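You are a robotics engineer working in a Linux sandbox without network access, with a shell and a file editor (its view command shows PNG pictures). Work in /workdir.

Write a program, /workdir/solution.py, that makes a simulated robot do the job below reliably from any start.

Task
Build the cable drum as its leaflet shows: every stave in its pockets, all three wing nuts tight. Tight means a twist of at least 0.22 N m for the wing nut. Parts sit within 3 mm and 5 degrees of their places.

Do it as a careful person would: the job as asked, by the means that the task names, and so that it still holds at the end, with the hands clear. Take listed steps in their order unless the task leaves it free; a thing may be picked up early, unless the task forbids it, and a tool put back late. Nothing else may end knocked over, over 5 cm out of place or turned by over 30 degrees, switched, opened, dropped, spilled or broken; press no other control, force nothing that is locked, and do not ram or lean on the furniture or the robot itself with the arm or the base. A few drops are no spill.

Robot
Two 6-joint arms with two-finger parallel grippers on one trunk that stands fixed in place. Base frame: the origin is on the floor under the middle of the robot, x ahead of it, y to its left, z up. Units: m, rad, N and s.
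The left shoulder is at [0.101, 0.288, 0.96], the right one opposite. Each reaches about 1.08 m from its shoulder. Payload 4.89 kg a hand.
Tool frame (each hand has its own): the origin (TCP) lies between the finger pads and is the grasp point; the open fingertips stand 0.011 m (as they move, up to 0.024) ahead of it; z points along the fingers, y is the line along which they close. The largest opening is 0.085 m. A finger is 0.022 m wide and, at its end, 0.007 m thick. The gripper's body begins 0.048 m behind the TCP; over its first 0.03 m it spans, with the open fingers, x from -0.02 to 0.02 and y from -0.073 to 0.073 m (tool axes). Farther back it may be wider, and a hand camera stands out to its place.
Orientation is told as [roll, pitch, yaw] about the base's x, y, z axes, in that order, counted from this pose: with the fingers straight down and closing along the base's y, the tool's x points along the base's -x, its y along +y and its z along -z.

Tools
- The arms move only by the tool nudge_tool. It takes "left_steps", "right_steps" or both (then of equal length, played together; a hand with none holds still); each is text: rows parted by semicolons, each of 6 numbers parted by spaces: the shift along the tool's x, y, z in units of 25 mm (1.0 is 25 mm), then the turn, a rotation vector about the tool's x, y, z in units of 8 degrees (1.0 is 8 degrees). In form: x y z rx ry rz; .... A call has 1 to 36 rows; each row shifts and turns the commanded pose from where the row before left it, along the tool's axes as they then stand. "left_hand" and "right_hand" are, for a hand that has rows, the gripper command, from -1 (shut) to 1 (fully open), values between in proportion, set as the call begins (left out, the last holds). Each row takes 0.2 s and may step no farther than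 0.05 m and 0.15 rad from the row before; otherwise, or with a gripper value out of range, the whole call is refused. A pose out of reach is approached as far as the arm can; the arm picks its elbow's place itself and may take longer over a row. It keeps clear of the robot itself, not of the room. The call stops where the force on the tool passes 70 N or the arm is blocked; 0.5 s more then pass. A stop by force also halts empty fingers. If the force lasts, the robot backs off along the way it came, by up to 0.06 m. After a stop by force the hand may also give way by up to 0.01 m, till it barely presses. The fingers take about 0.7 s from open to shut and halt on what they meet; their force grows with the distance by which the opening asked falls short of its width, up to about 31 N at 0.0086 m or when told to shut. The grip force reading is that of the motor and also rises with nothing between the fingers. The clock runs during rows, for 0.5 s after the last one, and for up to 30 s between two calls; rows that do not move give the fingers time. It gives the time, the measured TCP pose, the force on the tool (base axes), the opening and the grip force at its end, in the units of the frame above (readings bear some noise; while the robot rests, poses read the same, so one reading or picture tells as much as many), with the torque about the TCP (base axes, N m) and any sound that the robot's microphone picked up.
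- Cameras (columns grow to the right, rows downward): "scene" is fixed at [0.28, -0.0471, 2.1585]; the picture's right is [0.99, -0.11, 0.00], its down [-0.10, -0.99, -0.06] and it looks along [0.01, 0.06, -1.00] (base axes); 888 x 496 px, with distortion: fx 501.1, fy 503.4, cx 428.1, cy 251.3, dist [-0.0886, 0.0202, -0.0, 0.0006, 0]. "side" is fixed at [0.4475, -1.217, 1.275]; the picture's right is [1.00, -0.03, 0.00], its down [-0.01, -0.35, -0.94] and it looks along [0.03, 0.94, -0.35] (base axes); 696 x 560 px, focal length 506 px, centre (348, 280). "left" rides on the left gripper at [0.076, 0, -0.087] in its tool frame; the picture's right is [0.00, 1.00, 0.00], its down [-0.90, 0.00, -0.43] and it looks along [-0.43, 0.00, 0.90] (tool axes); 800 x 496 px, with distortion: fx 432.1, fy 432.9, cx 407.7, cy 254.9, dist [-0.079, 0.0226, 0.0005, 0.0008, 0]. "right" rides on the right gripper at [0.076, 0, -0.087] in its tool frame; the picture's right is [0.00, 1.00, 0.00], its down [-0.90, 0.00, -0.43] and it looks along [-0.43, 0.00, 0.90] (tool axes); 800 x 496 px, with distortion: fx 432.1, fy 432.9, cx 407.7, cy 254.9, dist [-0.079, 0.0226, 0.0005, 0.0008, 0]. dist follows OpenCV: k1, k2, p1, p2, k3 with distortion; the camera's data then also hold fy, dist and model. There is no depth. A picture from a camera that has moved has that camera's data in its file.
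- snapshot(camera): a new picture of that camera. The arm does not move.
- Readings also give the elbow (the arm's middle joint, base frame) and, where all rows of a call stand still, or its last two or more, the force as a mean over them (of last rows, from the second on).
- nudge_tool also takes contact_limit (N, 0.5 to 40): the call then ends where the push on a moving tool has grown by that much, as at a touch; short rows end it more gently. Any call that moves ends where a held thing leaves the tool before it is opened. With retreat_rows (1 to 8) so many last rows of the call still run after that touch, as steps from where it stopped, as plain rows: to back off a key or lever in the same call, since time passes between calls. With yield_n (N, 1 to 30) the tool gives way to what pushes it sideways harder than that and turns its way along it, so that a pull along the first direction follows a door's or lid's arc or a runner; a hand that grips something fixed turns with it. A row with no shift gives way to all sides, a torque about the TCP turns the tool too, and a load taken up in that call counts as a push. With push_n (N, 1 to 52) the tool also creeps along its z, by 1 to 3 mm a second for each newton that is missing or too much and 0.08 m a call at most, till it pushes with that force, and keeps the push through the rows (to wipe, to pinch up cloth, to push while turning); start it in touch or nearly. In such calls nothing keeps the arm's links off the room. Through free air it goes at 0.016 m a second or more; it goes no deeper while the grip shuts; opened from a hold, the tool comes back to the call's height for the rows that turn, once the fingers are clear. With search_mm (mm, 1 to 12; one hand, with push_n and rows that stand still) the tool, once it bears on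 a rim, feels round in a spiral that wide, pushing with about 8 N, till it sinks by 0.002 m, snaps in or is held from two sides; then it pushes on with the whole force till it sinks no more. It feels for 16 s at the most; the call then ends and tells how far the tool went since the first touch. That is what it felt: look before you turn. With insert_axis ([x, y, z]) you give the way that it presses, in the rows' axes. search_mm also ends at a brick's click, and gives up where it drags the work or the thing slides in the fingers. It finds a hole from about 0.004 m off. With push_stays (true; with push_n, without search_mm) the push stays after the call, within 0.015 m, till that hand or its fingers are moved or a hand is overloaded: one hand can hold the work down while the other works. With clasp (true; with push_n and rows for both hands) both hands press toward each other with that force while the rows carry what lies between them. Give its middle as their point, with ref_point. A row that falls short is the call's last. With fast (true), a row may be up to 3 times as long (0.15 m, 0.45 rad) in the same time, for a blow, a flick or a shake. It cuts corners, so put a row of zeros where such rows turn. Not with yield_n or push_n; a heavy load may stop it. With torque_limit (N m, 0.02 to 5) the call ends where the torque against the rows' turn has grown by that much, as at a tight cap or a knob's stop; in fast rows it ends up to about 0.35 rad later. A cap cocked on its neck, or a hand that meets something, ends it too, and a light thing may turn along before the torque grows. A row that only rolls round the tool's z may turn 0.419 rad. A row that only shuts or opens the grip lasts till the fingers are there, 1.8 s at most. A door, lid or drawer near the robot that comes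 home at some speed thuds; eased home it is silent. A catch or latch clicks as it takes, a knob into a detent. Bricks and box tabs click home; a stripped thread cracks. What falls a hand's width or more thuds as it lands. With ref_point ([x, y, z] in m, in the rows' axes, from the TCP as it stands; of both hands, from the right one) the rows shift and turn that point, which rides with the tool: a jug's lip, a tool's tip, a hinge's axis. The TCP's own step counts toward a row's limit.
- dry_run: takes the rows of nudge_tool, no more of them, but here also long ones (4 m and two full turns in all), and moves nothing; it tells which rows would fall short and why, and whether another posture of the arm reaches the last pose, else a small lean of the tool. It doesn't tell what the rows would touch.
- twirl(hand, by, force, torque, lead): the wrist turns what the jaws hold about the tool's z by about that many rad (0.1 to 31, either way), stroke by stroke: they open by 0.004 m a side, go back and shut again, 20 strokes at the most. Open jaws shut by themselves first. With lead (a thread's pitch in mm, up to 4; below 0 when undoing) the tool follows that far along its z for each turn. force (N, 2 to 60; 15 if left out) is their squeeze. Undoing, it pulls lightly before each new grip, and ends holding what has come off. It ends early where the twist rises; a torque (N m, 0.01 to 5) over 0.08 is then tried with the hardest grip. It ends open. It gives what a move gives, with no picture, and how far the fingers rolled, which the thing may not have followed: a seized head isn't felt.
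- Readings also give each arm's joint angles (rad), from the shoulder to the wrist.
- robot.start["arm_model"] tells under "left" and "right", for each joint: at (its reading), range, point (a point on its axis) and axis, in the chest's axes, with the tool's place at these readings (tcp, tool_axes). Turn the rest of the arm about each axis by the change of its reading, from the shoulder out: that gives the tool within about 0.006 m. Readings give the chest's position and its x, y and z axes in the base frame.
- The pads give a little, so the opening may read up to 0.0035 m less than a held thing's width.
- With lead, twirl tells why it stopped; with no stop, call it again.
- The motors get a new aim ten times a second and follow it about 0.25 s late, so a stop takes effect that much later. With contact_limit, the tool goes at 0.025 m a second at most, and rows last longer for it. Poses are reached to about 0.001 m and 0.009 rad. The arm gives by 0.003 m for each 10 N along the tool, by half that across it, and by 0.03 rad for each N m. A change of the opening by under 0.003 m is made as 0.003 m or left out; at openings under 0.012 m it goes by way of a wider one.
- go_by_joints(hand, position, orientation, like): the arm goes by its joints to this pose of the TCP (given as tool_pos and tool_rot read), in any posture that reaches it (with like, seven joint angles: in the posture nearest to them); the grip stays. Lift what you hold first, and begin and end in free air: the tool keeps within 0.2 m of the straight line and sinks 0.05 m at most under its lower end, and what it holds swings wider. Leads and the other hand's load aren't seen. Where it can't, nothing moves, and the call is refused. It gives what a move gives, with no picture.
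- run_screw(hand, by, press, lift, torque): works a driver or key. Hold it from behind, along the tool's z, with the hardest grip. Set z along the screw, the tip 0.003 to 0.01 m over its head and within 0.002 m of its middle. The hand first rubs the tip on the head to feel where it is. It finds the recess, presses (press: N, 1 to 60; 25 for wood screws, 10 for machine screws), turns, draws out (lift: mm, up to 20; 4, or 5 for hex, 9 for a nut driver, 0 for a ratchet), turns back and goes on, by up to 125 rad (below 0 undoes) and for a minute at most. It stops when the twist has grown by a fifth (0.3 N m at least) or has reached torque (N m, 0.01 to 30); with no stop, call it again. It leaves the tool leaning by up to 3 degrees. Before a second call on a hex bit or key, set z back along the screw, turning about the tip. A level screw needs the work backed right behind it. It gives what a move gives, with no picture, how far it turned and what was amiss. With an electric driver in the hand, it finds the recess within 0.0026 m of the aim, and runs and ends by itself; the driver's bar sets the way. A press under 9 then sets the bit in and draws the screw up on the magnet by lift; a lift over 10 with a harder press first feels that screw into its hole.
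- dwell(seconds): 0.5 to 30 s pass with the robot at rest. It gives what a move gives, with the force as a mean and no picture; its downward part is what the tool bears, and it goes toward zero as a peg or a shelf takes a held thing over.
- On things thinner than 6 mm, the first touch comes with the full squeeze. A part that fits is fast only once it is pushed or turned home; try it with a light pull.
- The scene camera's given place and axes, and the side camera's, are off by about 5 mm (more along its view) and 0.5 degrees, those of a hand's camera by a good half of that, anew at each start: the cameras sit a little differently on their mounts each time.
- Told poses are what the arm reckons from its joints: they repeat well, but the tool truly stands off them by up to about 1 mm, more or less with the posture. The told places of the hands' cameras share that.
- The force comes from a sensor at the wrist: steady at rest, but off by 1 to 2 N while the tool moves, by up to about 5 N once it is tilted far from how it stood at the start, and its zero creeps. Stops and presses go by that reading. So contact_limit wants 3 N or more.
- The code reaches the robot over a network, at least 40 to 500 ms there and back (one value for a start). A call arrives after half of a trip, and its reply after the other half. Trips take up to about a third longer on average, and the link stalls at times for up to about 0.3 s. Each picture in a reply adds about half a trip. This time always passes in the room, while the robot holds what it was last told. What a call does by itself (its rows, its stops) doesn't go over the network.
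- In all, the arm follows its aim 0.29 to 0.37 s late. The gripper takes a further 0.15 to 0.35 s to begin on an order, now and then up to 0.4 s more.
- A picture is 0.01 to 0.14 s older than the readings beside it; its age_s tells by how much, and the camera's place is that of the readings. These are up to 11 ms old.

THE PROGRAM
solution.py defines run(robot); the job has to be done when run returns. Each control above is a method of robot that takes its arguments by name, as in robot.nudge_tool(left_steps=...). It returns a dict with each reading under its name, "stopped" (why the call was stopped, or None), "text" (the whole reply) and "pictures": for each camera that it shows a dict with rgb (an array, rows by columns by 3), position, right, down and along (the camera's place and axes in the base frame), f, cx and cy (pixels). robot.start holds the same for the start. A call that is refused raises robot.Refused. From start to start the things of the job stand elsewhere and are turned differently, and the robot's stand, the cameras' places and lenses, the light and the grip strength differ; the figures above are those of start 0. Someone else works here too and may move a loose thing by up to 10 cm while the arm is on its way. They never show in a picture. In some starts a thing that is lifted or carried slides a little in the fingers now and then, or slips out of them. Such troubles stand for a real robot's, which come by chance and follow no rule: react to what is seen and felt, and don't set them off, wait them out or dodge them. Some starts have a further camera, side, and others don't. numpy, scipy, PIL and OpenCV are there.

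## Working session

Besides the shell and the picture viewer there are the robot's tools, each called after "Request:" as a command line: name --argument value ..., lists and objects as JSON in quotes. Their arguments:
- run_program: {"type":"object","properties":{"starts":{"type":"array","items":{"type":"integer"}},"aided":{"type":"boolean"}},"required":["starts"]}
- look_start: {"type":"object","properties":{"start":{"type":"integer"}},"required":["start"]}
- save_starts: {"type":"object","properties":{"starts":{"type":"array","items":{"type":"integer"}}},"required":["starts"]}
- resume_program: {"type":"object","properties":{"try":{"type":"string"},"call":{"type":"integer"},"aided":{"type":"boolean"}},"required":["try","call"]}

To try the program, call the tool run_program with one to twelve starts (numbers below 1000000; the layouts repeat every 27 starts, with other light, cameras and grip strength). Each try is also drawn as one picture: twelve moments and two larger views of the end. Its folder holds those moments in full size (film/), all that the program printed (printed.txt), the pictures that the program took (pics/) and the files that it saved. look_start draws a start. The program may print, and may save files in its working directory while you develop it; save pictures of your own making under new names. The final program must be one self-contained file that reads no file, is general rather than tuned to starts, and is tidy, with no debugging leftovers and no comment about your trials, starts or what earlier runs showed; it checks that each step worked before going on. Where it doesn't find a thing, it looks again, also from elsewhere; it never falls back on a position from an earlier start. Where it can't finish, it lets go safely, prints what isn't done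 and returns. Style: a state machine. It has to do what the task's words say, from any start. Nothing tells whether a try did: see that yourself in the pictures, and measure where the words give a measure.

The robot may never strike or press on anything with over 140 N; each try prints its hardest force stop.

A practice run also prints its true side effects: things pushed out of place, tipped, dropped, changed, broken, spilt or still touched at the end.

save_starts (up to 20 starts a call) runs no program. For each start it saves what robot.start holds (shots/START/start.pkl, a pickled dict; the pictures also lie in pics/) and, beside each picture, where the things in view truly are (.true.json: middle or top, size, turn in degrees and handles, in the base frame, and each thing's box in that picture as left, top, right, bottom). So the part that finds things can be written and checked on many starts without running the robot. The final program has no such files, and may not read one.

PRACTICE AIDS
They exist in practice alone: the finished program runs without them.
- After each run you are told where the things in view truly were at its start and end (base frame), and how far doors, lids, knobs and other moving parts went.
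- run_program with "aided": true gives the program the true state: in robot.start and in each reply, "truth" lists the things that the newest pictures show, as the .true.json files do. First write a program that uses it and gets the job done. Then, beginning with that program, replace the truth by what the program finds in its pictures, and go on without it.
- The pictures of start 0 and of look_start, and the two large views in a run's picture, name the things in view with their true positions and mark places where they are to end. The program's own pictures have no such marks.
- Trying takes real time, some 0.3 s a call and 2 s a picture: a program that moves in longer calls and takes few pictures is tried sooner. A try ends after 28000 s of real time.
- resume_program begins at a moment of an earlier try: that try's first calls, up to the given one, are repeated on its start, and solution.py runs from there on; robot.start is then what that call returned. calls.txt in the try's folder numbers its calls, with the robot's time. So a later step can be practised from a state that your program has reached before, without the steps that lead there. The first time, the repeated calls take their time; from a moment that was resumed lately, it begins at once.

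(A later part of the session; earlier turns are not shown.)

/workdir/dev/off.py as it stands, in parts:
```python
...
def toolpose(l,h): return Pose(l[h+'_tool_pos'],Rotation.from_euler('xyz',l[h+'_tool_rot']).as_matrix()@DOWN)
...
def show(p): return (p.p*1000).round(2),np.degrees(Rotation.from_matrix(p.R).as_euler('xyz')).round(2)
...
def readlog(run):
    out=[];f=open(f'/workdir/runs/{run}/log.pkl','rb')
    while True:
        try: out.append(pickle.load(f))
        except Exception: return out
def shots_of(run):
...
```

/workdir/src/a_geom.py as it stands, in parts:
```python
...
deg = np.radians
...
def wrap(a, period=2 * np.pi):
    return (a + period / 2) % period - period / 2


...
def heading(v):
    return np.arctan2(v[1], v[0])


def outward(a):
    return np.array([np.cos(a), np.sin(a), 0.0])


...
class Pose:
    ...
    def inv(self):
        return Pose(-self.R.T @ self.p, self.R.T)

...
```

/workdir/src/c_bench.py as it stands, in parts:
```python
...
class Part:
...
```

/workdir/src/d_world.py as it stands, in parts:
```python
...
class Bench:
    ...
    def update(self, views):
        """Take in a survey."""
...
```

```bash
cd /workdir; grep -v '^        ' runs/012_start11/debug.txt | sed 's/  */ /g' | cut -c1-150 | awk '/SET_COVER/{f=1} f' | head -230
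```

```text
[185] SET_COVER t 342.1 real 595 right cover [ 810.3 -254.9 782.2] grasp [ 810.3 -254.9 807.8] [ 180. 0. -150.]
 [188] drum [768.1 31.5 753.6] [ 0. 0. 14.]
 [190] track refit d [1.2 0.6 0. ] ang 0.1 sup 0.93 106
 [190] refit cover moved [0.2 0.6 0. ] to [ 810.5 -254.3 782.2] [0. 0. 0.2]
 [191] feel False off [0.8 0. 0.1] F [0.1, 0.2, -0.3] w 0.0605 load 
 [196] track check_load d [ 0.2 0.3 -0.1] ang 0.5 sup 0.37 26
 [196] track check_load d [1.4 1.1 0.9] ang 2.8 sup 0.51 37
 [196] held [-0.2 0.1 26.2] [-179.6 0.4 -150.1]
 [200] feel True off [ 0.2 0.6 40.1] F [0.4, -0.7, -2.0] w 0.0367 load [768.4 32.2 886.7]
 [204] feel True off [-0.1 0.2 40.4] F [-0.1, 0.8, -3.1] w 0.0367 load [769.7 31.8 887. ]
 [207] feel True off [ 0.4 0.1 40.2] F [-0.1, 0.1, -2.2] w 0.0367 load [769.4 33. 886.8]
 [212] feel True off [-0.2 0.3 40. ] F [0.3, -0.1, -1.9] w 0.0367 load [767.2 33.2 886.6]
 [217] feel True off [ 0.4 -0.2 40.2] F [-1.1, -0.2, -2.1] w 0.0367 load [767. 31.3 886.8]
 [221] feel True off [ 0.3 0.5 40.1] F [0.0, 0.5, -2.3] w 0.0367 load [767.7 30.6 886.7]
 [224] feel True off [-0.1 -0.1 40.1] F [0.8, -0.9, -0.9] w 0.0367 load [768.9 30. 886.7]
 [228] feel True off [ 0.4 0. 39.9] F [-0.4, -1.3, -1.8] w 0.0367 load [771.8 31.5 886.5]
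 [231] feel True off [-0.3 0.2 40.1] F [-0.9, -0.8, -2.1] w 0.0367 load [770.6 33.3 886.7]
 [235] feel True off [-0.6 -0.6 40. ] F [-0.4, -0.1, -2.8] w 0.0367 load [769.2 33.8 886.6]
 [238] feel True off [ 0.4 0.3 39.9] F [-0.5, -0.2, -3.4] w 0.0367 load [768.6 35.1 886.5]
 [241] feel True off [-0.1 -0. 40.1] F [-0.1, -0.2, -2.3] w 0.0367 load [766.4 34.2 886.7]
 [246] feel True off [-0.3 0.2 40. ] F [0.9, -0.2, -3.6] w 0.0367 load [765.1 33.3 886.6]
 [249] feel True off [ 0.1 0. 39.9] F [-0.2, -0.1, -2.1] w 0.0367 load [765.1 31.5 886.5]
!! [249] SET_COVER: the cover does not go into its place
[249] RECOVER t 433.6 real 753
 [252] track check_load d [0.1 0.3 0.3] ang 1.1 sup 0.36 26
 [252] track check_load d [ 0.5 -0.1 0.1] ang 1.2 sup 0.55 37
 [252] held [ 5. -0.2 26.1] [-178.4 1.9 -151.2]
 [254] feel True off [0.3 0.1 3.4] F [-0.3, -0.2, -4.0] w 0.0367 load [ 810.8 -254.2 782.6]
 [272] drum [767.4 31.5 753.6] [ 0. 0. 13.9]
 [272] z 738.6 
[272] SET_COVER t 466.4 real 813 right cover [ 815.3 -251.4 782.8] grasp [ 815.3 -251.4 808.5] [ 180. 0. -150.]
 [275] drum [768.1 31.6 753.6] [ 0. 0. 13.9]
 [277] track refit d [0.5 0.9 0. ] ang 0.1 sup 0.96 110
 [277] refit cover moved [ 0.5 -0.1 0. ] to [ 815.8 -251.5 782.8] [0. 0. 6.5]
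 [278] feel False off [ 0.1 0.2 -0.8] F [0.8, -0.3, 0.1] w 0.0605 load 
 [282] track check_load d [-0.1 -0.1 -0.3] ang 1.0 sup 1.00 79
 [282] held [ 0.2 0. 25.2] [-179.8 -0.1 -157.3]
 [286] feel True off [-0.4 0.3 7.1] F [0.8, -0.3, -2.6] w 0.0367 load [767.7 32. 853.8]
 [288] drum [768.1 31.6 753.6] [ 0. 0. 13.9]
 [290] drum [768.1 31.2 753.6] [ 0. 0. 14.]
[290] SET_WASHER t 505.8 real 867 left washer [678.5 263. 738.6] grasp [678.5 263. 764. ] [180. 0. 150.]
 [293] track refit d [ 0.3 -0. 0. ] ang 0.0 sup 0.87 59
 [293] refit washer moved [-0.7 -0. 0. ] to [677.7 263. 738.6] [0. 0. 0.]
 [294] feel False off [0.2 0.5 0. ] F [-1.0, 0.5, 0.1] w 0.04 load 
 [298] track check_load d [ 0.2 -0.1 -0. ] ang 0.1 sup 0.52 28
 [298] track check_load d [ 0.3 -0. -0.1] ang 0.0 sup 0.81 42
 [298] held [ 0.5 -0.1 24.2] [-180. 0. 150.]
 [298] track find_bolt d [0.2 0.4 0. ] ang 0.0 sup 0.69 18
 [298] tip [-0.3 0.3 0. ]
 [300] feel True off [-0.3 -0.3 23.6] F [-1.4, 0.5, -0.2] w 0.0266 load [816.2 43.3 870.2]
 [303] feel True off [-0.3 0.3 7.1] F [-1.1, 0.3, 0.8] w 0.0266 load [815.6 42.6 853.7]
[305] SET_WASHER t 534.3 real 905 left washer [751.9 400.7 738.6] grasp [751.9 400.7 764. ] [ 180. 0. -150.]
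 [307] track refit d [ 0.2 -0.3 0. ] ang 0.0 sup 0.90 61
 [307] refit washer moved [-0.8 -0.3 0. ] to [751.1 400.4 738.6] [0. 0. 0.]
 [308] feel False off [-0. 0.9 -0.6] F [-0.6, 0.0, -0.2] w 0.0396 load 
 [313] track check_load d [-0.1 0.1 -0. ] ang 0.1 sup 0.55 30
 [313] track check_load d [-0. 0.1 -0.1] ang 1.0 sup 0.77 44
 [313] held [-2. -0. 27.5] [-178.5 2.6 -150. ]
 [313] track find_bolt d [0.1 0.4 0. ] ang 0.0 sup 0.73 19
 [313] tip [-1. 0.7 0. ]
 [316] feel True off [ 0.3 -0.1 20.6] F [-1.4, 0.1, -0.6] w 0.0281 load [732.5 68. 867.3]
 [321] feel True off [-0. 0.9 20.2] F [0.0, 2.9, -2.5] w 0.0281 load [731.7 67.7 866.9]
 [324] feel True off [-0.1 0.4 22. ] F [-1.1, 0.8, -0.2] w 0.0281 load [733.6 68.4 868.7]
 [329] feel True off [ 0.7 -0.8 4.1] F [-1.1, -0.3, 0.2] w 0.0281 load [732.2 68.5 850.8]
[331] SET_WASHER t 575.6 real 974 left washer [732.6 224.3 738.6] grasp [732.6 224.3 764. ] [180. 0. 90.]
 [333] track refit d [0.1 0.4 0. ] ang 0.0 sup 0.88 60
 [333] refit washer moved [-0.9 -0.6 0. ] to [731.7 223.7 738.6] [0. 0. 0.]
 [334] feel False off [ 0.5 -0.3 0.7] F [-0.9, -0.5, 0.2] w 0.0389 load 
 [338] track check_load d [-0.1 -0.3 -0. ] ang 0.5 sup 0.63 34
 [338] track check_load d [0.1 0.5 0.2] ang 4.0 sup 0.64 35
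 [338] held [-0. -0. 26.2] [-179.5 -0. 90. ]
 [338] track find_bolt d [-0.2 1.1 0. ] ang 0.0 sup 0.44 11
 [338] tip [-0.7 1. 0. ]
 [341] feel True off [-0.2 -0.4 5.7] F [-1.0, -0.5, 0.5] w 0.0277 load [753.6 -16.6 852.3]
[343] STAGE t 601.5 real 1019 left nut [635.9 334.5 746.6] grasp [658.3 324.4 763.1] [180. -50. 155.7] goal [648. 330. 738.6] [ 0. 0. 90.]
 [345] track refit d [0.2 0.5 0. ] ang 1.2 sup 0.80 61
 [345] refit nut moved [-0.8 -0.5 0. ] to [635.1 334.1 746.6] [90. -0. 64.5]
 [346] feel False off [ 0.2 -0.2 -0.4] F [-1.8, 1.6, 1.2] w 0.0504 load 
 [350] track check_load d [-0.8 0. -0.9] ang 1.9 sup 0.43 36
 [350] track check_load d [-0.8 0. -0.1] ang 4.0 sup 0.66 55
 [350] held [ 4. 0. 30.] [-136. -0. 90.3]
 [352] feel True off [-0.2 0.2 3.6] F [0.4, -1.2, 0.2] w 0.0382 load [647.8 330.3 739.3]
[355] START_NUT t 626.2 real 1057 left nut [647.8 330.3 738.6] grasp [647.8 330.3 766.5] [180. 0. 180.]
 [357] track refit d [-0.5 -0.1 0. ] ang 0.2 sup 0.99 68
 [357] refit nut moved [-0.5 -0.1 0. ] to [647.3 330.2 738.6] [ 0. 0. 90.2]
 [358] feel False off [ 0.8 0.4 -0.1] F [-0.9, 0.6, -0.4] w 0.0504 load 
 [363] track check_load d [-0. 0.2 -0. ] ang 0.6 sup 0.97 73
 [363] held [-0.3 -0.2 27.7] [179.7 -0.1 89.4]
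 [363] track find_bolt d [-0.7 0.9 0. ] ang 0.0 sup 0.58 37
 [363] tip [-0.9 -0.2 0. ]
 [366] feel True off [0. 0.1 6. ] F [-1.0, -0.4, 0.6] w 0.0374 load [813.8 40.6 870.6]
 [369] feel True off [-0.2 0.6 3.1] F [-0.9, -0.1, 0.6] w 0.0374 load [815.8 43.9 867.7]
[373] TIGHTEN_NUT t 665.5 real 1146
 [374] track find_nut d [0.1 0. 0.2] ang 0.0 sup 0.99 67
 [374] nut on bolt [-1.5 -0.3 5.3] [ 0. 0. 93.1]
 [376] feel False off [ 0.1 -0.2 0.3] F [-0.7, 0.8, 0.1] w 0.0472 load 
 [377] turn 3.15 False roll 2.79 twist 0.02 F [3.6, 0.6, -0.4] w 0.0374 [816.4 43.3 895.5]
 [379] turn 3.15 False roll 2.80 twist 0.01 F [3.6, 1.3, -0.5] w 0.0374 [816.6 43.4 895.5]
 [382] turn 3.14 False roll 2.81 twist 0.01 F [5.6, 0.1, -0.6] w 0.0382 [817.1 43.5 895.6]
 [385] turn 3.13 False roll 2.79 twist 0.03 F [2.7, 1.2, -0.5] w 0.0382 [816.9 43.4 895.5]
 [388] turn 3.15 False roll 2.80 twist 0.02 F [-0.4, -0.2, -0.7] w 0.0382 [816.2 43.1 895.3]
 [391] turn 3.14 False roll 2.80 twist 0.01 F [7.2, -0.9, -0.5] w 0.0382 [817. 43.4 895.1]
 [393] turn 3.14 False roll 2.80 twist 0.01 F [6.9, -0.3, -0.3] w 0.0382 [816.9 43.3 895.3]
 [395] turn 3.14 False roll 2.80 twist 0.02 F [6.5, -0.1, -0.3] w 0.0382 [816.9 43.5 895. ]
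 [397] turn 3.14 False roll 2.80 twist 0.04 F [6.7, -0.1, -0.2] w 0.0382 [816.7 43.3 894.9]
 [399] turn 3.15 False roll 2.80 twist 0.05 F [3.5, 1.0, 0.1] w 0.0382 [816.5 43.5 894.9]
 [401] turn 3.14 True roll 1.27 twist -0.24 F [0.0, 0.9, -0.6] w 0.0382 [816. 44.4 895.3]
 [402] turn 0.15 False roll 1.39 twist 0.33 F [-0.2, -0.3, -0.7] w 0.0382 [816.2 44.4 895.3]
 [405] track find_nut d [-0. -0. -0.] ang 0.3 sup 0.96 65
 [405] nut on bolt [-1. -1. -1.6] [ 0. 0. 171.9]
[405] STAGE t 749.5 real 1310 left nut [668.5 421.4 746.6] grasp [690.6 432.4 763.1] [-180. -50. -153.6] goal [678. 426. 738.6] [ 0. 0. 112.5]
 [407] track refit d [-0.6 0.2 0. ] ang 1.1 sup 0.87 66
 [407] refit nut moved [-1.6 -1.8 0. ] to [666.9 419.6 746.6] [ 90. 0. 115.3]
 [408] feel False off [-0. -0.8 0.1] F [-2.0, 1.7, 1.8] w 0.0482 load 
 [413] track check_load d [-0. -0. -0.1] ang 1.3 sup 0.50 42
 [413] track check_load d [-2.1 -0.9 0.4] ang 3.0 sup 0.69 58
 [413] held [ 2.8 -0. 31.1] [-137. -0. 90.2]
 [415] feel True off [ 0.5 -0. 3.3] F [0.9, -1.7, 0.3] w 0.0382 load [678.5 426.1 739. ]
[418] START_NUT t 777.2 real 1349 left nut [678.5 426.1 738.6] grasp [678.5 426.1 766.5] [ 180. 0. -157.5]
 [420] track refit d [-0.3 0.2 0. ] ang 0.4 sup 0.99 67
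 [420] refit nut moved [-1.3 -0.8 0. ] to [677.2 425.3 738.6] [ 0. 0. 112.1]
 [421] feel False off [ 0.7 -0.4 0. ] F [-0.8, 0.1, 0.3] w 0.0504 load 
 [426] track check_load d [-1.1 0.2 0. ] ang 4.4 sup 0.44 33
 [426] track check_load d [-0.2 -1. 0.7] ang 4.1 sup 0.53 39
 [426] held [-1.5 0.6 27.9] [179.1 0.2 94.3]
 [426] track find_bolt d [-0.7 0.3 0. ] ang 0.0 sup 0.58 39
 [426] tip [-0.2 0.4 0. ]
 [428] feel True off [0.5 0.3 5.6] F [0.0, 0.0, 0.3] w 0.0371 load [731.3 65.3 870.2]
 [431] feel True off [-0.1 0.8 4. ] F [-0.5, 1.3, -1.0] w 0.0371 load [732.7 68.7 868.6]
 [434] feel True off [0. 0.2 3.7] F [-0.1, 0.3, 0.2] w 0.0371 load [732.6 69. 868.3]
!! [435] START_NUT: the nut jams on the bolt
[435] RECOVER t 808.5 real 1415
 [438] track check_load d [-0.2 0.8 0.1] ang 1.5 sup 0.59 45
 [438] track check_load d [ 0.1 0.9 -1.2] ang 2.9 sup 0.68 50
 [438] held [-1.7 1.4 27.8] [179.6 0.3 95.7]
 [440] feel True off [ 0.8 -0. 2.9] F [0.2, 0.4, 0.3] w 0.0371 load [678.1 425.4 738.6]
 [461] drum [767.4 31.1 753.6] [ 0. 0. 12.]
 [461] z 738.6 
[461] START_NUT t 849.7 real 1490 left nut [677.6 425.4 738.6] grasp [677.6 425.4 766.5] [-180. 0. -151.]
 [463] track refit d [0.1 0.2 0. ] ang 1.4 sup 0.99 68
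 [463] refit nut moved [-0.9 0.2 0. ] to [676.7 425.6 738.6] [ 0. 0. -62.3]
 [464] feel False off [ 0.3 -0.7 0.1] F [0.0, -0.2, 0.1] w 0.0504 load 
 [469] track check_load d [-0.3 0.1 -0.1] ang 0.8 sup 1.00 74
 [469] held [-0.7 0.1 27.8] [-179.5 -0.1 -89.5]
 [469] track find_bolt d [-0.8 0.3 0. ] ang 0.0 sup 0.59 40
 [469] tip [-0.6 -0.6 0. ]
 [473] feel True off [-0.5 0.4 5.6] F [-0.2, -0.4, 1.2] w 0.0374 load [735. 70.9 870.3]
 [476] feel True off [-0.8 0.1 3. ] F [-0.7, -0.8, -0.1] w 0.0374 load [732.4 67.9 867.7]
[480] TIGHTEN_NUT t 893.5 real 1580
 [481] track find_nut d [ 0. -0. 0.] ang 0.1 sup 1.00 68
 [481] nut on bolt [-1.8 -0.7 5.2] [ 0. 0. 93.3]
 [483] feel False off [0.7 0.4 1. ] F [-0.7, 0.2, -0.6] w 0.0472 load 
 [485] turn 3.16 False roll 2.80 twist 0.03 F [6.1, -2.6, 0.0] w 0.0374 [733.7 67.6 895.3]
 [487] turn 3.15 False roll 2.80 twist 0.04 F [5.7, -2.9, 0.0] w 0.0374 [733.4 67.9 894.6]
 [489] turn 3.14 False roll 2.80 twist 0.03 F [6.7, -3.5, -0.1] w 0.0382 [733.2 67.8 895.1]
 [491] turn 3.14 False roll 2.80 twist 0.04 F [5.8, -2.8, -0.5] w 0.0382 [733.2 68. 894.6]
 [493] turn 3.14 False roll 2.80 twist 0.03 F [2.9, -1.2, -0.5] w 0.0382 [732.2 67.8 895.3]
 [498] turn 3.14 False roll 2.79 twist 0.02 F [-3.7, 1.2, -0.5] w 0.0382 [731.7 67.7 895. ]
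 [501] turn 3.15 False roll 2.81 twist 0.03 F [4.2, -2.0, -0.5] w 0.0382 [732.3 67.9 895.1]
 [503] turn 3.14 False roll 2.80 twist 0.03 F [3.5, -0.9, -0.2] w 0.0382 [732.4 68. 895.5]
 [505] turn 3.14 False roll 2.80 twist 0.03 F [3.8, -1.5, 0.0] w 0.0382 [732.3 67.7 895.2]
 [507] turn 3.14 False roll 2.80 twist 0.03 F [3.0, -0.9, -0.4] w 0.0382 [732.4 68.1 895.1]
 [511] turn 3.14 True roll 1.42 twist -0.25 F [0.4, 0.8, -0.2] w 0.0382 [732.2 68.5 894.6]
 [512] turn 0.15 False roll 1.53 twist 0.33 F [0.3, 0.2, -0.2] w 0.0382 [732.3 68.4 894.6]
 [515] track find_nut d [-0.1 -0.3 -0.6] ang 0.2 sup 0.84 57
 [515] nut on bolt [-2. -1.6 -1.4] [ 0. 0. 161.2]
[515] STAGE t 981.5 real 1795 left nut [753.2 526.4 746.6] grasp [772.9 520. 765.4] [180. 30. -18.2] goal [764. 524. 738.6] [ 0. 0. 90.]
 [518] track refit d [-0.2 -0.2 0. ] ang 0.5 sup 0.99 78
 [518] refit nut moved [-3.2 -0.2 0. ] to [750. 526.3 746.6] [90. -0. 72.3]
 [519] feel False off [-0.2 -0.5 -0.2] F [-1.0, 1.8, 0.8] w 0.0482 load 
 [523] track check_load d [-0.2 -0. -0.2] ang 0.6 sup 1.00 73
 [523] held [-9. 0. 26.4] [-120.1 -0. -89.4]
 [525] feel True off [-0.2 -0.4 4. ] F [0.9, -1.4, 0.5] w 0.0382 load [763.8 523.7 739.7]
[528] START_NUT t 1011.6 real 1850 left nut [763.8 523.7 738.6] grasp [763.8 523.7 766.5] [180. 0. -0.]
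 [530] track refit d [0.2 0.2 0. ] ang 0.3 sup 0.99 68
 [530] refit nut moved [-0.8 0.2 0. ] to [763. 524. 738.6] [ 0. 0. 89.7]
 [531] feel False off [-0.6 0.2 0. ] F [-0.4, 0.6, -0.7] w 0.0504 load 
 [535] track check_load d [-0.3 0.4 -0. ] ang 0.5 sup 1.00 75
 [535] held [ 0.2 -0.1 28. ] [-179.6 0. -90.3]
 [535] track find_bolt d [-0.4 0.1 0. ] ang 0.0 sup 0.54 37
 [535] tip [1.4 1.5 0. ]
 [537] feel True off [ 0.1 -0.3 6. ] F [-0.5, 0.2, 0.6] w 0.0374 load [756. -13.3 870.6]
 [542] feel True off [-0.3 -0.2 3. ] F [0.0, -0.4, 0.1] w 0.0374 load [753. -15.4 867.6]
[546] TIGHTEN_NUT t 1050.4 real 1936
 [547] track find_nut d [ 0.4 -0. 0.9] ang 0.2 sup 1.00 68
 [547] nut on bolt [0.2 0.7 4.9] [ 0. 0. 92.5]
 [549] feel False off [-0.1 -0.1 -0.5] F [-0.4, 0.1, -0.3] w 0.0472 load 
 [550] turn 3.25 False roll 2.81 twist 0.04 F [5.8, -0.1, -0.1] w 0.0374 [753.6 -16.2 895. ]
 [552] turn 3.13 False roll 2.80 twist 0.03 F [3.3, 1.1, 0.4] w 0.0374 [752.9 -16.3 895.1]
 [554] turn 3.14 False roll 2.80 twist 0.04 F [3.2, 1.3, 0.0] w 0.0382 [752.7 -16.2 894.6]
 [556] turn 3.14 False roll 2.80 twist 0.03 F [3.0, 1.1, -0.2] w 0.0382 [752.9 -16.1 895. ]
 [558] turn 3.14 False roll 2.80 twist 0.03 F [3.8, 0.9, -0.2] w 0.0382 [752.8 -16.2 894.4]
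 [561] turn 3.14 False roll 2.80 twist 0.04 F [-0.7, -0.4, 0.3] w 0.0382 [752.8 -16.1 894.7]
 [563] turn 3.14 False roll 2.80 twist 0.02 F [-0.8, 0.6, -0.2] w 0.0382 [752.2 -16.2 894.5]
 [565] turn 3.14 False roll 2.80 twist 0.02 F [-0.5, 0.8, -0.6] w 0.0382 [752.7 -16.2 895.3]
 [567] turn 3.14 False roll 2.80 twist 0.04 F [-0.4, 0.7, -0.2] w 0.0382 [752.1 -16.2 894.8]
 [569] turn 3.15 False roll 2.80 twist 0.04 F [-0.5, 0.5, -0.6] w 0.0382 [752.8 -16.1 894.7]
 [571] turn 3.14 True roll 1.69 twist -0.24 F [-0.4, 0.2, -1.0] w 0.0382 [752.6 -16.1 894.6]
 [572] turn 0.15 False roll 1.79 twist 0.34 F [-0.2, 0.3, -0.2] w 0.0382 [752.6 -16.1 894.6]
 [575] track find_nut d [-0.1 -0. -0.2] ang 0.3 sup 0.93 63
 [575] nut on bolt [-0.2 0. -1.6] [ 0. 0. 143.6]
[575] INSPECT t 1129.8 real 2138
[575] FINISH t 1129.8 real 2138
!! [576] The drum is built.
```

```bash
cd /workdir; cat > /tmp/a.py <<'E'
exec(open('dev/off.py').read())
S=shots_of('012_start11')
for s in S:
    if s['call'] in (196,313,426):
        print(s['call'])
        for t in s['truth']: print('  ',t)
E
python3 /tmp/a.py | cut -c1-330 | head -50
```

```text
196
   {'name': 'bolted drum flange', 'centre': [0.767, 0.031, 0.806], 'size': [0.25, 0.25, 0.132], 'yaw': -76.0, 'tilt': 0, 'foot_top_z': [0.74, 0.872]}
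   {'name': 'bushed drum flange', 'centre': [0.768, 0.031, 0.903], 'size': [0.25, 0.25, 0.031], 'yaw': -68.0, 'tilt': 1, 'foot_top_z': [0.886, 0.92]}
   {'name': 'drum stave', 'centre': [0.842, 0.023, 0.797], 'size': [0.046, 0.012, 0.1], 'yaw': -96.0, 'tilt': 0, 'foot_top_z': [0.747, 0.847]}
   {'name': 'drum stave', 'centre': [0.819, -0.023, 0.797], 'size': [0.046, 0.012, 0.1], 'yaw': -136.0, 'tilt': 0, 'foot_top_z': [0.747, 0.847]}
   {'name': 'drum stave', 'centre': [0.773, -0.044, 0.797], 'size': [0.046, 0.012, 0.1], 'yaw': -176.0, 'tilt': 0, 'foot_top_z': [0.747, 0.847]}
   {'name': 'drum stave', 'centre': [0.737, 0.1, 0.797], 'size': [0.046, 0.012, 0.1], 'yaw': 24.0, 'tilt': 0, 'foot_top_z': [0.747, 0.847]}
   {'name': 'drum stave', 'centre': [0.789, 0.103, 0.797], 'size': [0.046, 0.012, 0.1], 'yaw': -16.0, 'tilt': 0, 'foot_top_z': [0.747, 0.847]}
   {'name': 'drum stave', 'centre': [0.83, 0.073, 0.797], 'size': [0.046, 0.012, 0.1], 'yaw': 124.0, 'tilt': 0, 'foot_top_z': [0.747, 0.847]}
   {'name': 'drum stave', 'centre': [0.723, -0.03, 0.797], 'size': [0.046, 0.012, 0.1], 'yaw': 144.0, 'tilt': 0, 'foot_top_z': [0.747, 0.847]}
   {'name': 'drum stave', 'centre': [0.695, 0.014, 0.797], 'size': [0.046, 0.012, 0.1], 'yaw': -76.0, 'tilt': 0, 'foot_top_z': [0.747, 0.847]}
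   {'name': 'drum stave', 'centre': [0.7, 0.064, 0.797], 'size': [0.046, 0.012, 0.1], 'yaw': -116.0, 'tilt': 0, 'foot_top_z': [0.747, 0.847]}
   {'name': 'thick washer', 'centre': [0.732, 0.224, 0.744], 'size': [0.028, 0.028, 0.008], 'yaw': -173.0, 'tilt': 0, 'foot_top_z': [0.74, 0.748]}
   {'name': 'thick washer', 'centre': [0.678, 0.263, 0.744], 'size': [0.028, 0.028, 0.008], 'yaw': 144.0, 'tilt': 0, 'foot_top_z': [0.74, 0.748]}
   {'name': 'thick washer', 'centre': [0.752, 0.4, 0.744], 'size': [0.028, 0.028, 0.008], 'yaw': -10.0, 'tilt': 0, 'foot_top_z': [0.74, 0.748]}
   {'name': 'wing nut', 'centre': [0.762, 0.522, 0.748], 'size': [0.038, 0.016, 0.021], 'yaw': 73.0, 'tilt': 90, 'foot_top_z': [0.74, 0.756]}
   {'name': 'wing nut', 'centre': [0.677, 0.424, 0.748], 'size': [0.038, 0.016, 0.021], 'yaw': 115.0, 'tilt': 90, 'foot_top_z': [0.74, 0.756]}
313
   {'name': 'bolted drum flange', 'centre': [0.767, 0.031, 0.806], 'size': [0.25, 0.25, 0.132], 'yaw': -76.0, 'tilt': 0, 'foot_top_z': [0.74, 0.872]}
   {'name': 'bushed drum flange', 'centre': [0.767, 0.031, 0.854], 'size': [0.25, 0.25, 0.031], 'yaw': -76.0, 'tilt': 0, 'foot_top_z': [0.839, 0.87]}
   {'name': 'drum stave', 'centre': [0.842, 0.023, 0.797], 'size': [0.046, 0.012, 0.1], 'yaw': -96.0, 'tilt': 0, 'foot_top_z': [0.747, 0.847]}
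   {'name': 'drum stave', 'centre': [0.82, -0.023, 0.797], 'size': [0.046, 0.012, 0.1], 'yaw': -136.0, 'tilt': 0, 'foot_top_z': [0.747, 0.847]}
   {'name': 'drum stave', 'centre': [0.773, -0.044, 0.797], 'size': [0.046, 0.012, 0.1], 'yaw': -176.0, 'tilt': 0, 'foot_top_z': [0.747, 0.847]}
   {'name': 'drum stave', 'centre': [0.737, 0.1, 0.797], 'size': [0.046, 0.012, 0.1], 'yaw': 24.0, 'tilt': 0, 'foot_top_z': [0.747, 0.847]}
   {'name': 'drum stave', 'centre': [0.789, 0.103, 0.797], 'size': [0.046, 0.012, 0.1], 'yaw': -16.0, 'tilt': 0, 'foot_top_z': [0.747, 0.847]}
   {'name': 'drum stave', 'centre': [0.83, 0.073, 0.797], 'size': [0.046, 0.012, 0.1], 'yaw': 124.0, 'tilt': 0, 'foot_top_z': [0.747, 0.847]}
   {'name': 'drum stave', 'centre': [0.723, -0.03, 0.797], 'size': [0.046, 0.012, 0.1], 'yaw': 144.0, 'tilt': 0, 'foot_top_z': [0.747, 0.847]}
   {'name': 'drum stave', 'centre': [0.695, 0.014, 0.797], 'size': [0.046, 0.012, 0.1], 'yaw': -76.0, 'tilt': 0, 'foot_top_z': [0.747, 0.847]}
   {'name': 'drum stave', 'centre': [0.7, 0.064, 0.797], 'size': [0.046, 0.012, 0.1], 'yaw': -116.0, 'tilt': 0, 'foot_top_z': [0.747, 0.847]}
   {'name': 'thick washer', 'centre': [0.732, 0.224, 0.744], 'size': [0.028, 0.028, 0.008], 'yaw': -173.0, 'tilt': 0, 'foot_top_z': [0.74, 0.748]}
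   {'name': 'thick washer', 'centre': [0.816, 0.042, 0.858], 'size': [0.028, 0.028, 0.008], 'yaw': 179.0, 'tilt': 0, 'foot_top_z': [0.854, 0.862]}
   {'name': 'thick washer', 'centre': [0.733, 0.067, 0.906], 'size': [0.028, 0.028, 0.008], 'yaw': 93.0, 'tilt': 0, 'foot_top_z': [0.902, 0.91]}
   {'name': 'wing nut', 'centre': [0.762, 0.522, 0.748], 'size': [0.038, 0.016, 0.021], 'yaw': 73.0, 'tilt': 90, 'foot_top_z': [0.74, 0.756]}
   {'name': 'wing nut', 'centre': [0.677, 0.424, 0.748], 'size': [0.038, 0.016, 0.021], 'yaw': 115.0, 'tilt': 90, 'foot_top_z': [0.74, 0.756]}
426
   {'name': 'bolted drum flange', 'centre': [0.768, 0.031, 0.806], 'size': [0.25, 0.25, 0.132], 'yaw': -76.0, 'tilt': 0, 'foot_top_z': [0.74, 0.872]}
   {'name': 'bushed drum flange', 'centre': [0.767, 0.031, 0.854], 'size': [0.25, 0.25, 0.031], 'yaw': -76.0, 'tilt': 0, 'foot_top_z': [0.839, 0.87]}
   {'name': 'drum stave', 'centre': [0.842, 0.023, 0.797], 'size': [0.046, 0.012, 0.1], 'yaw': -96.0, 'tilt': 0, 'foot_top_z': [0.747, 0.847]}
   {'name': 'drum stave', 'centre': [0.82, -0.024, 0.797], 'size': [0.046, 0.012, 0.1], 'yaw': -136.0, 'tilt': 0, 'foot_top_z': [0.747, 0.847]}
   {'name': 'drum stave', 'centre': [0.773, -0.044, 0.797], 'size': [0.046, 0.012, 0.1], 'yaw': -176.0, 'tilt': 0, 'foot_top_z': [0.747, 0.847]}
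   {'name': 'drum stave', 'centre': [0.737, 0.1, 0.797], 'size': [0.046, 0.012, 0.1], 'yaw': 24.0, 'tilt': 0, 'foot_top_z': [0.747, 0.847]}
   {'name': 'drum stave', 'centre': [0.789, 0.103, 0.797], 'size': [0.046, 0.012, 0.1], 'yaw': -16.0, 'tilt': 0, 'foot_top_z': [0.747, 0.847]}
   {'name': 'drum stave', 'centre': [0.83, 0.073, 0.797], 'size': [0.046, 0.012, 0.1], 'yaw': 124.0, 'tilt': 0, 'foot_top_z': [0.747, 0.847]}
   {'name': 'drum stave', 'centre': [0.723, -0.03, 0.797], 'size': [0.046, 0.012, 0.1], 'yaw': 144.0, 'tilt': 0, 'foot_top_z': [0.747, 0.847]}
   {'name': 'drum stave', 'centre': [0.695, 0.014, 0.797], 'size': [0.046, 0.012, 0.1], 'yaw': -76.0, 'tilt': 0, 'foot_top_z': [0.747, 0.847]}
   {'name': 'drum stave', 'centre': [0.7, 0.064, 0.797], 'size': [0.046, 0.012, 0.1], 'yaw': -116.0, 'tilt': 0, 'foot_top_z': [0.747, 0.847]}
   {'name': 'thick washer', 'centre': [0.754, -0.016, 0.858], 'size': [0.028, 0.028, 0.008], 'yaw': 172.0, 'tilt': 0, 'foot_top_z': [0.854, 0.862]}
   {'name': 'thick washer', 'centre': [0.816, 0.042, 0.858], 'size': [0.028, 0.028, 0.008], 'yaw': 179.0, 'tilt': 0, 'foot_top_z': [0.854, 0.862]}
   {'name': 'thick washer', 'centre': [0.733, 0.067, 0.858], 'size': [0.028, 0.028, 0.008], 'yaw': 94.0, 'tilt': 0, 'foot_top_z': [0.854, 0.862]}
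   {'name': 'wing nut', 'centre': [0.762, 0.522, 0.748], 'size': [0.038, 0.016, 0.021], 'yaw': 73.0, 'tilt': 90, 'foot_top_z': [0.74, 0.756]}
```

```bash
cd /workdir; cat > dev/holds.py <<'E'
exec(open('/workdir/dev/off.py').read())
import re
NAME={'stave':'drum stave','washer':'thick washer','nut':'wing nut','cover':'bushed drum flange'}
def holds(run):
    """in-hand looks: call, kind, prior held (from the grip), grip call, truth at look and before the grip"""
    log=readlog(run);rd=dict(log[0][2]);st=[dict(rd)]
    for n,a,r in log[1:]:
        if n!='snapshot': rd.update(r)
        st.append(dict(rd))
    out=[];cur=None
    for l in open(f'/workdir/runs/{run}/debug.txt'):
        m=re.match(r'\s+\[(\d+)\] refit (\w+) moved \[(.*?)\] to \[(.*?)\] \[(.*?)\]',l)
        if m:
            c=int(m[1]);h=log[c][1]['camera']
            pose=Pose(np.array(m[4].split(),float)/1000,Rotation.from_euler('xyz',np.array(m[5].split(),float),degrees=True).as_matrix())
            g=next((i for i in range(c,min(c+9,len(log))) if log[i][1].get(h+'_hand')==-1),None)
            cur=None if g is None else dict(kind=m[2],rest=pose,refit=c,grip=g,side=h,tool0=toolpose(st[g],h),t0=st[g]['clock'],truth0=log[c][2].get('truth'))
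        m=re.match(r'\s+\[(\d+)\] held \[(.*?)\] \[(.*?)\]',l)
        if m and cur:
            c=int(m[1]);d=dict(cur);d.update(call=c,tool=toolpose(st[c],cur['side']),t=st[c]['clock'],truth=log[c][2].get('truth'),run=run,width=st[c][cur['side']+'_width'],
               found=Pose(np.array(m[2].split(),float)/1000,Rotation.from_euler('xyz',np.array(m[3].split(),float),degrees=True).as_matrix()))
            d['held0']=d['tool0'].inv()@d['rest']
            mid=Part(d['kind'],d['rest']).middle;now=Part(d['kind'],d['tool']@d['held0']).middle
            near=lambda T,p:min([t for t in T or [] if t['name']==NAME[d['kind']]],key=lambda t:np.linalg.norm(np.array(t['centre'])-p),default=None)
            d['a'],d['b']=near(d['truth0'],mid),near(d['truth'],now)
            out.append(d)
    return out
def slide(d):
    a,b=d['a'],d['b']
    if not a or not b: return None
    s=(d['tool'].inv()(b['centre'])-d['tool0'].inv()(a['centre']))*1000
    R=d['tool'].R@d['tool0'].R.T
    return s,np.degrees(wrap(deg(b['yaw']-a['yaw'])-heading(R@outward(deg(a['yaw'])))+deg(a['yaw']),np.pi)),b['tilt']
if __name__=='__main__':
  for run in sys.argv[1:]:
    H=holds(run);n=0
    for d in H:
        r=slide(d)
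        if r is None: continue
        s,yaw,tilt=r
        if np.abs(s).max()>1.6 or abs(yaw)>2 and d['kind']!='washer' and d['a']['tilt']==0 or (tilt>2 and d['a']['tilt']==0):
            n+=1;print(run,d['call'],d['kind'],'dt %.1f'%(d['t']-d['t0']),'slide',s.round(1),'yaw %.1f'%yaw,'tilt',tilt,'| found',((d['found'].p-d['held0'].p)*1000).round(1),np.degrees(Rotation.from_matrix(d['found'].R@d['held0'].R.T).as_rotvec()).round(1))
    print(run,n,'of',len(H))
E
python3 dev/holds.py 010_start1 010_start2 010_start6 010_start9 011_start2 012_start3 012_start4 012_start5 012_start7 012_start8 012_start10 012_start11 012_start12 2>&1 | cut -c1-170
```

```text
010_start1 127 stave dt 11.4 slide [ 1.1  0.1 10.1] yaw -0.4 tilt 0 | found [ 1.6 -0.5  8.9] [0.3 0.4 0. ]
010_start1 1 of 1
010_start2 0 of 9
010_start6 0 of 10
010_start9 0 of 9
011_start2 0 of 5
012_start3 26 nut dt 6.7 slide [0.7 1.2 1.6] yaw 1.6 tilt 0 | found [0.1 0.3 0.1] [ 0.3  0.2 -0.6]
012_start3 60 stave dt 6.3 slide [-1.2 -1.6 -0.2] yaw 0.1 tilt 0 | found [ 0.5 -0.1 -0.7] [0.  0.3 0. ]
012_start3 126 stave dt 6.3 slide [-2.6  0.6 -0. ] yaw -0.4 tilt 0 | found [ 0.2 -0.2 -0.6] [-0.1  0.4  0. ]
012_start3 267 washer dt 9.7 slide [ 2.2  1.5 -0. ] yaw -0.4 tilt 0 | found [-0.7 -0.4 -0. ] [-0.1  0.5  0.1]
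012_start3 281 nut dt 11.0 slide [-1.7 -1.7 -0.1] yaw -0.0 tilt 1 | found [-0.4 -0.3  0.1] [ 0.1 -0.6 -0.6]
012_start3 336 nut dt 4.9 slide [-39.1  66.7  44.8] yaw 21.8 tilt 90 | found [-0.5 -1.2 -0.1] [ 0.2 -0.7 -1. ]
012_start3 6 of 18
012_start4 54 stave dt 10.8 slide [-0.3  0.4  4.3] yaw 0.1 tilt 0 | found [ 0.9 -0.2  0.3] [0.2 0.5 0.1]
012_start4 112 stave dt 87.3 slide [-0.5 -0.8  4.5] yaw -0.2 tilt 1 | found [ 0.8 -0.2  0.4] [0.2 0.5 0.1]
012_start4 159 stave dt 5.1 slide [-0.2  0.7  7.1] yaw 0.6 tilt 0 | found [2.  0.4 0.4] [-0.  -0.1 -0.2]
012_start4 221 stave dt 82.4 slide [-1.6  0.6  6.4] yaw 0.5 tilt 2 | found [0.4 0.4 0.6] [-0.1 -0.3 -0.2]
012_start4 226 stave dt 89.2 slide [-2.  -0.1  5.3] yaw 0.5 tilt 3 | found [-1.1  0.1  0.5] [ 0.2 -0.7 -0.3]
012_start4 231 stave dt 96.8 slide [-1.7 -0.5  5.4] yaw 0.5 tilt 2 | found [-0.9  0.1  0.9] [ 0.3 -0.8 -0.3]
012_start4 236 stave dt 104.3 slide [-2.2 -0.1  5.9] yaw 0.5 tilt 2 | found [-0.7  0.2  1.3] [ 0.3 -0.9 -0.3]
012_start4 324 stave dt 5.6 slide [ 0.5 -0.4  2.7] yaw 0.2 tilt 0 | found [1.  0.  1.3] [ 0.1 -0.2 -0.3]
012_start4 8 of 17
012_start5 166 stave dt 76.9 slide [-0.3 -0.2  5.1] yaw 0.0 tilt 0 | found [ 1.6 -0.7  0. ] [ 0.1  0.8 -0.2]
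012_start5 171 stave dt 85.1 slide [0.3 0.  5.1] yaw 0.3 tilt 1 | found [ 1.8 -0.8  0.2] [ 0.3  1.1 -0.2]
012_start5 176 stave dt 93.3 slide [-0.4 -0.4  5.6] yaw 0.3 tilt 1 | found [ 1.6 -0.9  0.4] [ 0.3  1.4 -0.2]
012_start5 3 of 15
012_start7 26 nut dt 8.0 slide [ 89.8 -99.2  65.4] yaw 59.5 tilt 90 | found [-1.3  0.1  2.7] [0.1 2.9 0.3]
012_start7 1 of 12
012_start8 60 nut dt 5.5 slide [-131.9 -154.7   42.3] yaw -28.0 tilt 0 | found [-0.4 -0.4  0.1] [-0.2 -0.6 -0.7]
012_start8 345 nut dt 7.7 slide [-220.6 -143.4  162.5] yaw 43.3 tilt 0 | found [-0.3 -0.3  0.1] [-0.2 -0.3 -1. ]
012_start8 2 of 23
012_start10 231 washer dt 8.7 slide [-1.7  0.9  0.5] yaw 9.8 tilt 0 | found [-0.2  0.5 -0. ] [-0.   0.4  0. ]
012_start10 1 of 18
012_start11 196 cover dt 5.4 slide [-0.7 -0.7  0.1] yaw 7.5 tilt 1 | found [-0.3  0.1  0.2] [ 0.  -0.4  0.4]
012_start11 252 cover dt 78.1 slide [-0.1  0.5 -0.8] yaw 6.7 tilt 0 | found [ 4.9 -0.2  0.1] [-0.3 -2.3 -0.7]
012_start11 350 nut dt 6.7 slide [-0.9 -5.  45.5] yaw 25.0 tilt 90 | found [ 0.7 -0.6  1.1] [0.1 4.  0.3]
012_start11 363 nut dt 7.6 slide [-317.1 -303.3  159.7] yaw 39.0 tilt 90 | found [-0.2 -0.1 -0. ] [-0.1 -0.4 -0.8]
012_start11 426 nut dt 6.9 slide [ 0.3  1.2 -2.1] yaw -0.0 tilt 8 | found [-1.   0.8 -0.1] [-0.1 -0.7  4.1]
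012_start11 438 nut dt 26.7 slide [-0.3  0.1 -2.2] yaw -0.1 tilt 8 | found [-1.2  1.6 -0.2] [-0.2 -0.2  5.5]
012_start11 6 of 23
012_start12 65 stave dt 11.1 slide [0.3 0.4 4.9] yaw 0.0 tilt 0 | found [1.3 0.5 0.5] [-0.1  0.4 -0. ]
012_start12 112 stave dt 84.7 slide [-0.2  0.9  4. ] yaw -0.0 tilt 1 | found [1.2 0.4 2.8] [-0.  -0.3  0.1]
012_start12 194 stave dt 6.3 slide [-0.1 -0.1  3.6] yaw -0.8 tilt 0 | found [ 0.9  0.  -1.8] [0.1 1.  0.4]
012_start12 241 stave dt 76.0 slide [ 0.5 -0.1  2.4] yaw -0.7 tilt 0 | found [ 2.4 -0.1 -1.7] [0.1 1.8 0.4]
012_start12 295 stave dt 6.0 slide [-0.1 -0.8  4.3] yaw 0.3 tilt 0 | found [ 1.9 -0.2  0.1] [0.2 0.4 0.1]
012_start12 347 stave dt 80.4 slide [-0.3 -0.5  8.5] yaw -0.1 tilt 1 | found [ 2.2 -0.2  0.3] [0.2 0.6 0.1]
012_start12 352 stave dt 88.4 slide [0.8 0.  9.2] yaw -0.0 tilt 1 | found [ 2.9 -0.1  0.7] [0.1 1.1 0.1]
012_start12 357 stave dt 96.2 slide [-1.1 -0.2  6.9] yaw -0.0 tilt 3 | found [0.1 0.1 0.3] [0.1 0.6 0.2]
012_start12 8 of 16
```

```bash
cd /workdir; sed 's/  */ /g' runs/012_start7/debug.txt | cut -c1-150 | head -70; python3 dev/holds.py >/dev/null; cat > /tmp/a.py <<'E'
exec(open('dev/off.py').read())
for run,calls in (('012_start7',(60,96,129)),('012_start10',(20,21,22,23,24,25,26,27))):
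  for s in shots_of(run):
    if s['call'] in calls:
        print(run,s['call'],[ (t['centre'],t['yaw']) for t in s['truth'] if 'bolted' in t['name']],show(s['tool']))
E
python3 /tmp/a.py
```

```text
 [16] drum [832.3 -72. 752.6] [0. 0. 4.9]
 [16] z 737.6 
 base (array([832.3, -72. , 752.6]), array([0. , 0. , 4.9])) 
 cover (array([ 810.2, -355.5, 782. ]), array([0. , 0. , 0.1])) 
 rack (array([874.8, 234.1, 737.6]), array([ 0. , 0. , 90.2])) 
 washer (array([682.2, 255.1, 741.6]), array([0., 0., 0.])) 
 washer (array([706.2, 346.8, 741.6]), array([0., 0., 0.])) 
 washer (array([1089.4, 264.1, 741.6]), array([0., 0., 0.])) 
 nut (array([713.5, 120.1, 745.6]), array([ 90. , 0. , 172.6])) 
 nut (array([732.2, 178.2, 745.6]), array([ 90. , 0. , -44.8])) 
 nut (array([618.1, 204.4, 745.6]), array([ 90. , 0. , -32.2])) 
 staves 9 set()
 [18] feel True off [-0.8 0.3 11.5] F [0.3, -0.9, 0.2] w 0.0204 load 
 [19] drum [831.8 -72.2 754.1] [0. 0. 4.9]
 [19] z 739.1 
 base (array([831.8, -72.2, 754.1]), array([0. , 0. , 4.9])) 
 cover (array([ 810.2, -355.5, 782. ]), array([0. , 0. , 0.1])) 
 rack (array([874.2, 234.5, 739.1]), array([ 0. , 0. , 90.3])) 
 washer (array([682. , 254.7, 743.1]), array([0., 0., 0.])) 
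 washer (array([705.9, 346.1, 743.1]), array([0., 0., 0.])) 
 washer (array([1088.1, 263.6, 743.1]), array([0., 0., 0.])) 
 nut (array([713. , 119.2, 747.1]), array([ 90. , 0. , 172.8])) 
 nut (array([731.8, 177. , 747.1]), array([ 90. , 0. , -45.5])) 
 nut (array([618. , 203.3, 747.1]), array([ 90., 0., -32.])) 
 staves 9 set()
[19] STAGE t 40.1 real 70 left nut [711.7 108.8 747.1] grasp [714.8 133.2 763.6] [-180. -50. -97.2] goal [644. 312. 739.1] [ 0. 0. 90.]
 [21] track refit d [0.3 0.4 0. ] ang 0.4 sup 0.75 57
 [21] refit nut moved [-0.7 -3.6 0. ] to [711. 105.2 747.1] [ 90. 0. 173.2]
 [22] feel False off [-0.1 0.3 0. ] F [0.0, -0.8, -0.6] w 0.0503 load 
 [26] track check_load d [-0. -0.2 -0.2] ang 1.4 sup 0.35 29
 [26] track check_load d [-0.4 0. 0.2] ang 5.0 sup 0.65 55
 [26] held [ 2. 0. 32.4] [-137. 0. 90.3]
 [28] feel True off [ 0.4 -0.1 2.8] F [-0.7, -1.1, -0.7] w 0.0381 load [644.6 312. 739.2]
[31] STAGE t 73.6 real 123 left nut [739.3 184.4 747.1] grasp [721.8 167.1 763.6] [180. -50. 44.5] goal [734. 200. 739.1] [ 0. 0. 135.]
 [33] track refit d [-0.6 0.2 0. ] ang 0.5 sup 0.79 62
 [33] refit nut moved [0.4 0.2 0. ] to [739.7 184.6 747.1] [ 90. 0. -45.]
 [34] feel False off [ 0.3 -0.1 0.6] F [-0.8, -0.5, 0.6] w 0.0503 load 
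 [38] track check_load d [-0. -0.2 -0.3] ang 1.7 sup 0.37 31
 [38] track check_load d [-1.1 -1.2 0.6] ang 1.0 sup 0.78 68
 [38] held [ 1.1 -0. 32.6] [-137.1 -0. 89.5]
 [40] feel True off [0.3 0.3 3.2] F [-0.3, -0.5, 0.3] w 0.0381 load [734.4 200.4 739.4]
[43] MOVE_BASE t 105.3 real 174
 [46] drum [831.7 -72.5 754.1] [0. 0. 4.8]
 [47] feel False off [-0.2 0.5 0.1] F [0.1, -0.2, -0.1] w 0.0343 load 
 [52] drum [751.9 -2.4 754.1] [ 0. 0. 15.9]
[52] SET_STAVE t 128.2 real 213 left stave [818.9 306.2 795.1] grasp [818.9 306.2 845.1] [180. 0. 90.3]
 [55] track refit d [0.1 0.2 0. ] ang 0.3 sup 0.75 60
 [55] refit stave moved [ 1.1 -0.8 0. ] to [820. 305.5 795.1] [ 0. 0. 90.]
 [56] feel False off [-0.6 0. -0.1] F [-0.3, -0.1, -0.4] w 0.0304 load 
 [60] track check_load d [ 1.4 0.1 -0.3] ang 0.4 sup 0.73 41
 [60] held [ 1.4 0. 50.2] [179.9 0.4 -0. ]
!! [60] SET_STAVE: the base flange is not where it was
[60] RECOVER t 149.1 real 247
 [63] track check_load d [-0. -0.1 -1.7] ang 0.3 sup 0.74 40
 [63] held [ 1.3 -0. 52. ] [180. 0.1 -0. ]
 [65] feel False off [0. 0. 1.1] F [0.6, 2.6, 2.1] w 0.0121 load [820.1 305.7 793.2]
 [86] drum [751.8 -1.9 754.1] [ 0. 0. 15.9]
 [86] z 739.1 
 base (array([751.8, -1.9, 754.1]), array([ 0. , 0. , 15.9])) 
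 cover (array([ 809.9, -355. , 782.1]), array([ 0. , 0. , -0.3])) 
 rack (array([873.8, 234. , 739.1]), array([ 0. , 0. , 90.2])) 
 washer (array([682.6, 257.6, 743.1]), array([0., 0., 0.])) 
 washer (array([706.6, 348.9, 743.1]), array([0., 0., 0.])) 
 washer (array([1086.9, 264.4, 743.1]), array([0., 0., 0.])) 
 nut (array([618.1, 201.5, 747.1]), array([ 90. , 0. , -31.8])) 
 nut (array([731.9, 197.3, 749.6]), array([ 0. , 0. , -45.1])) 
 nut (array([641.7, 311.1, 749.6]), array([ 0. , 0. , -89.6])) 
 staves 9 set()
[86] SET_STAVE t 199.2 real 340 left stave [818.6 305.8 795.1] grasp [818.6 305.8 845.1] [-180. 0. -89.8]
 [88] track refit d [-0.3 -0.3 0. ] ang 0.2 sup 0.86 69
012_start7 60 [([0.752, -0.003, 0.806], -74.0)] (array([760.1, -77.5, 983.8]), array([-179.77,   -0.11,    6.22]))
012_start7 96 [([0.752, -0.003, 0.806], -74.0)] (array([760. , -76.4, 985.8]), array([179.89,   0.11,   5.99]))
012_start7 129 [([0.752, -0.003, 0.806], -74.0)] (array([759.4, -77.2, 986.6]), array([-179.89,    0.11,    5.94]))
012_start10 21 [([0.786, -0.047, 0.806], 102.0)] (array([800.7,   2. , 921.5]), array([-179.89,    0.  , -150.21]))
012_start10 27 [([0.754, -0.003, 0.806], 121.0)] (array([751.4,  46.8, 941.1]), array([ 179.83,   -0.11, -150.21]))
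```

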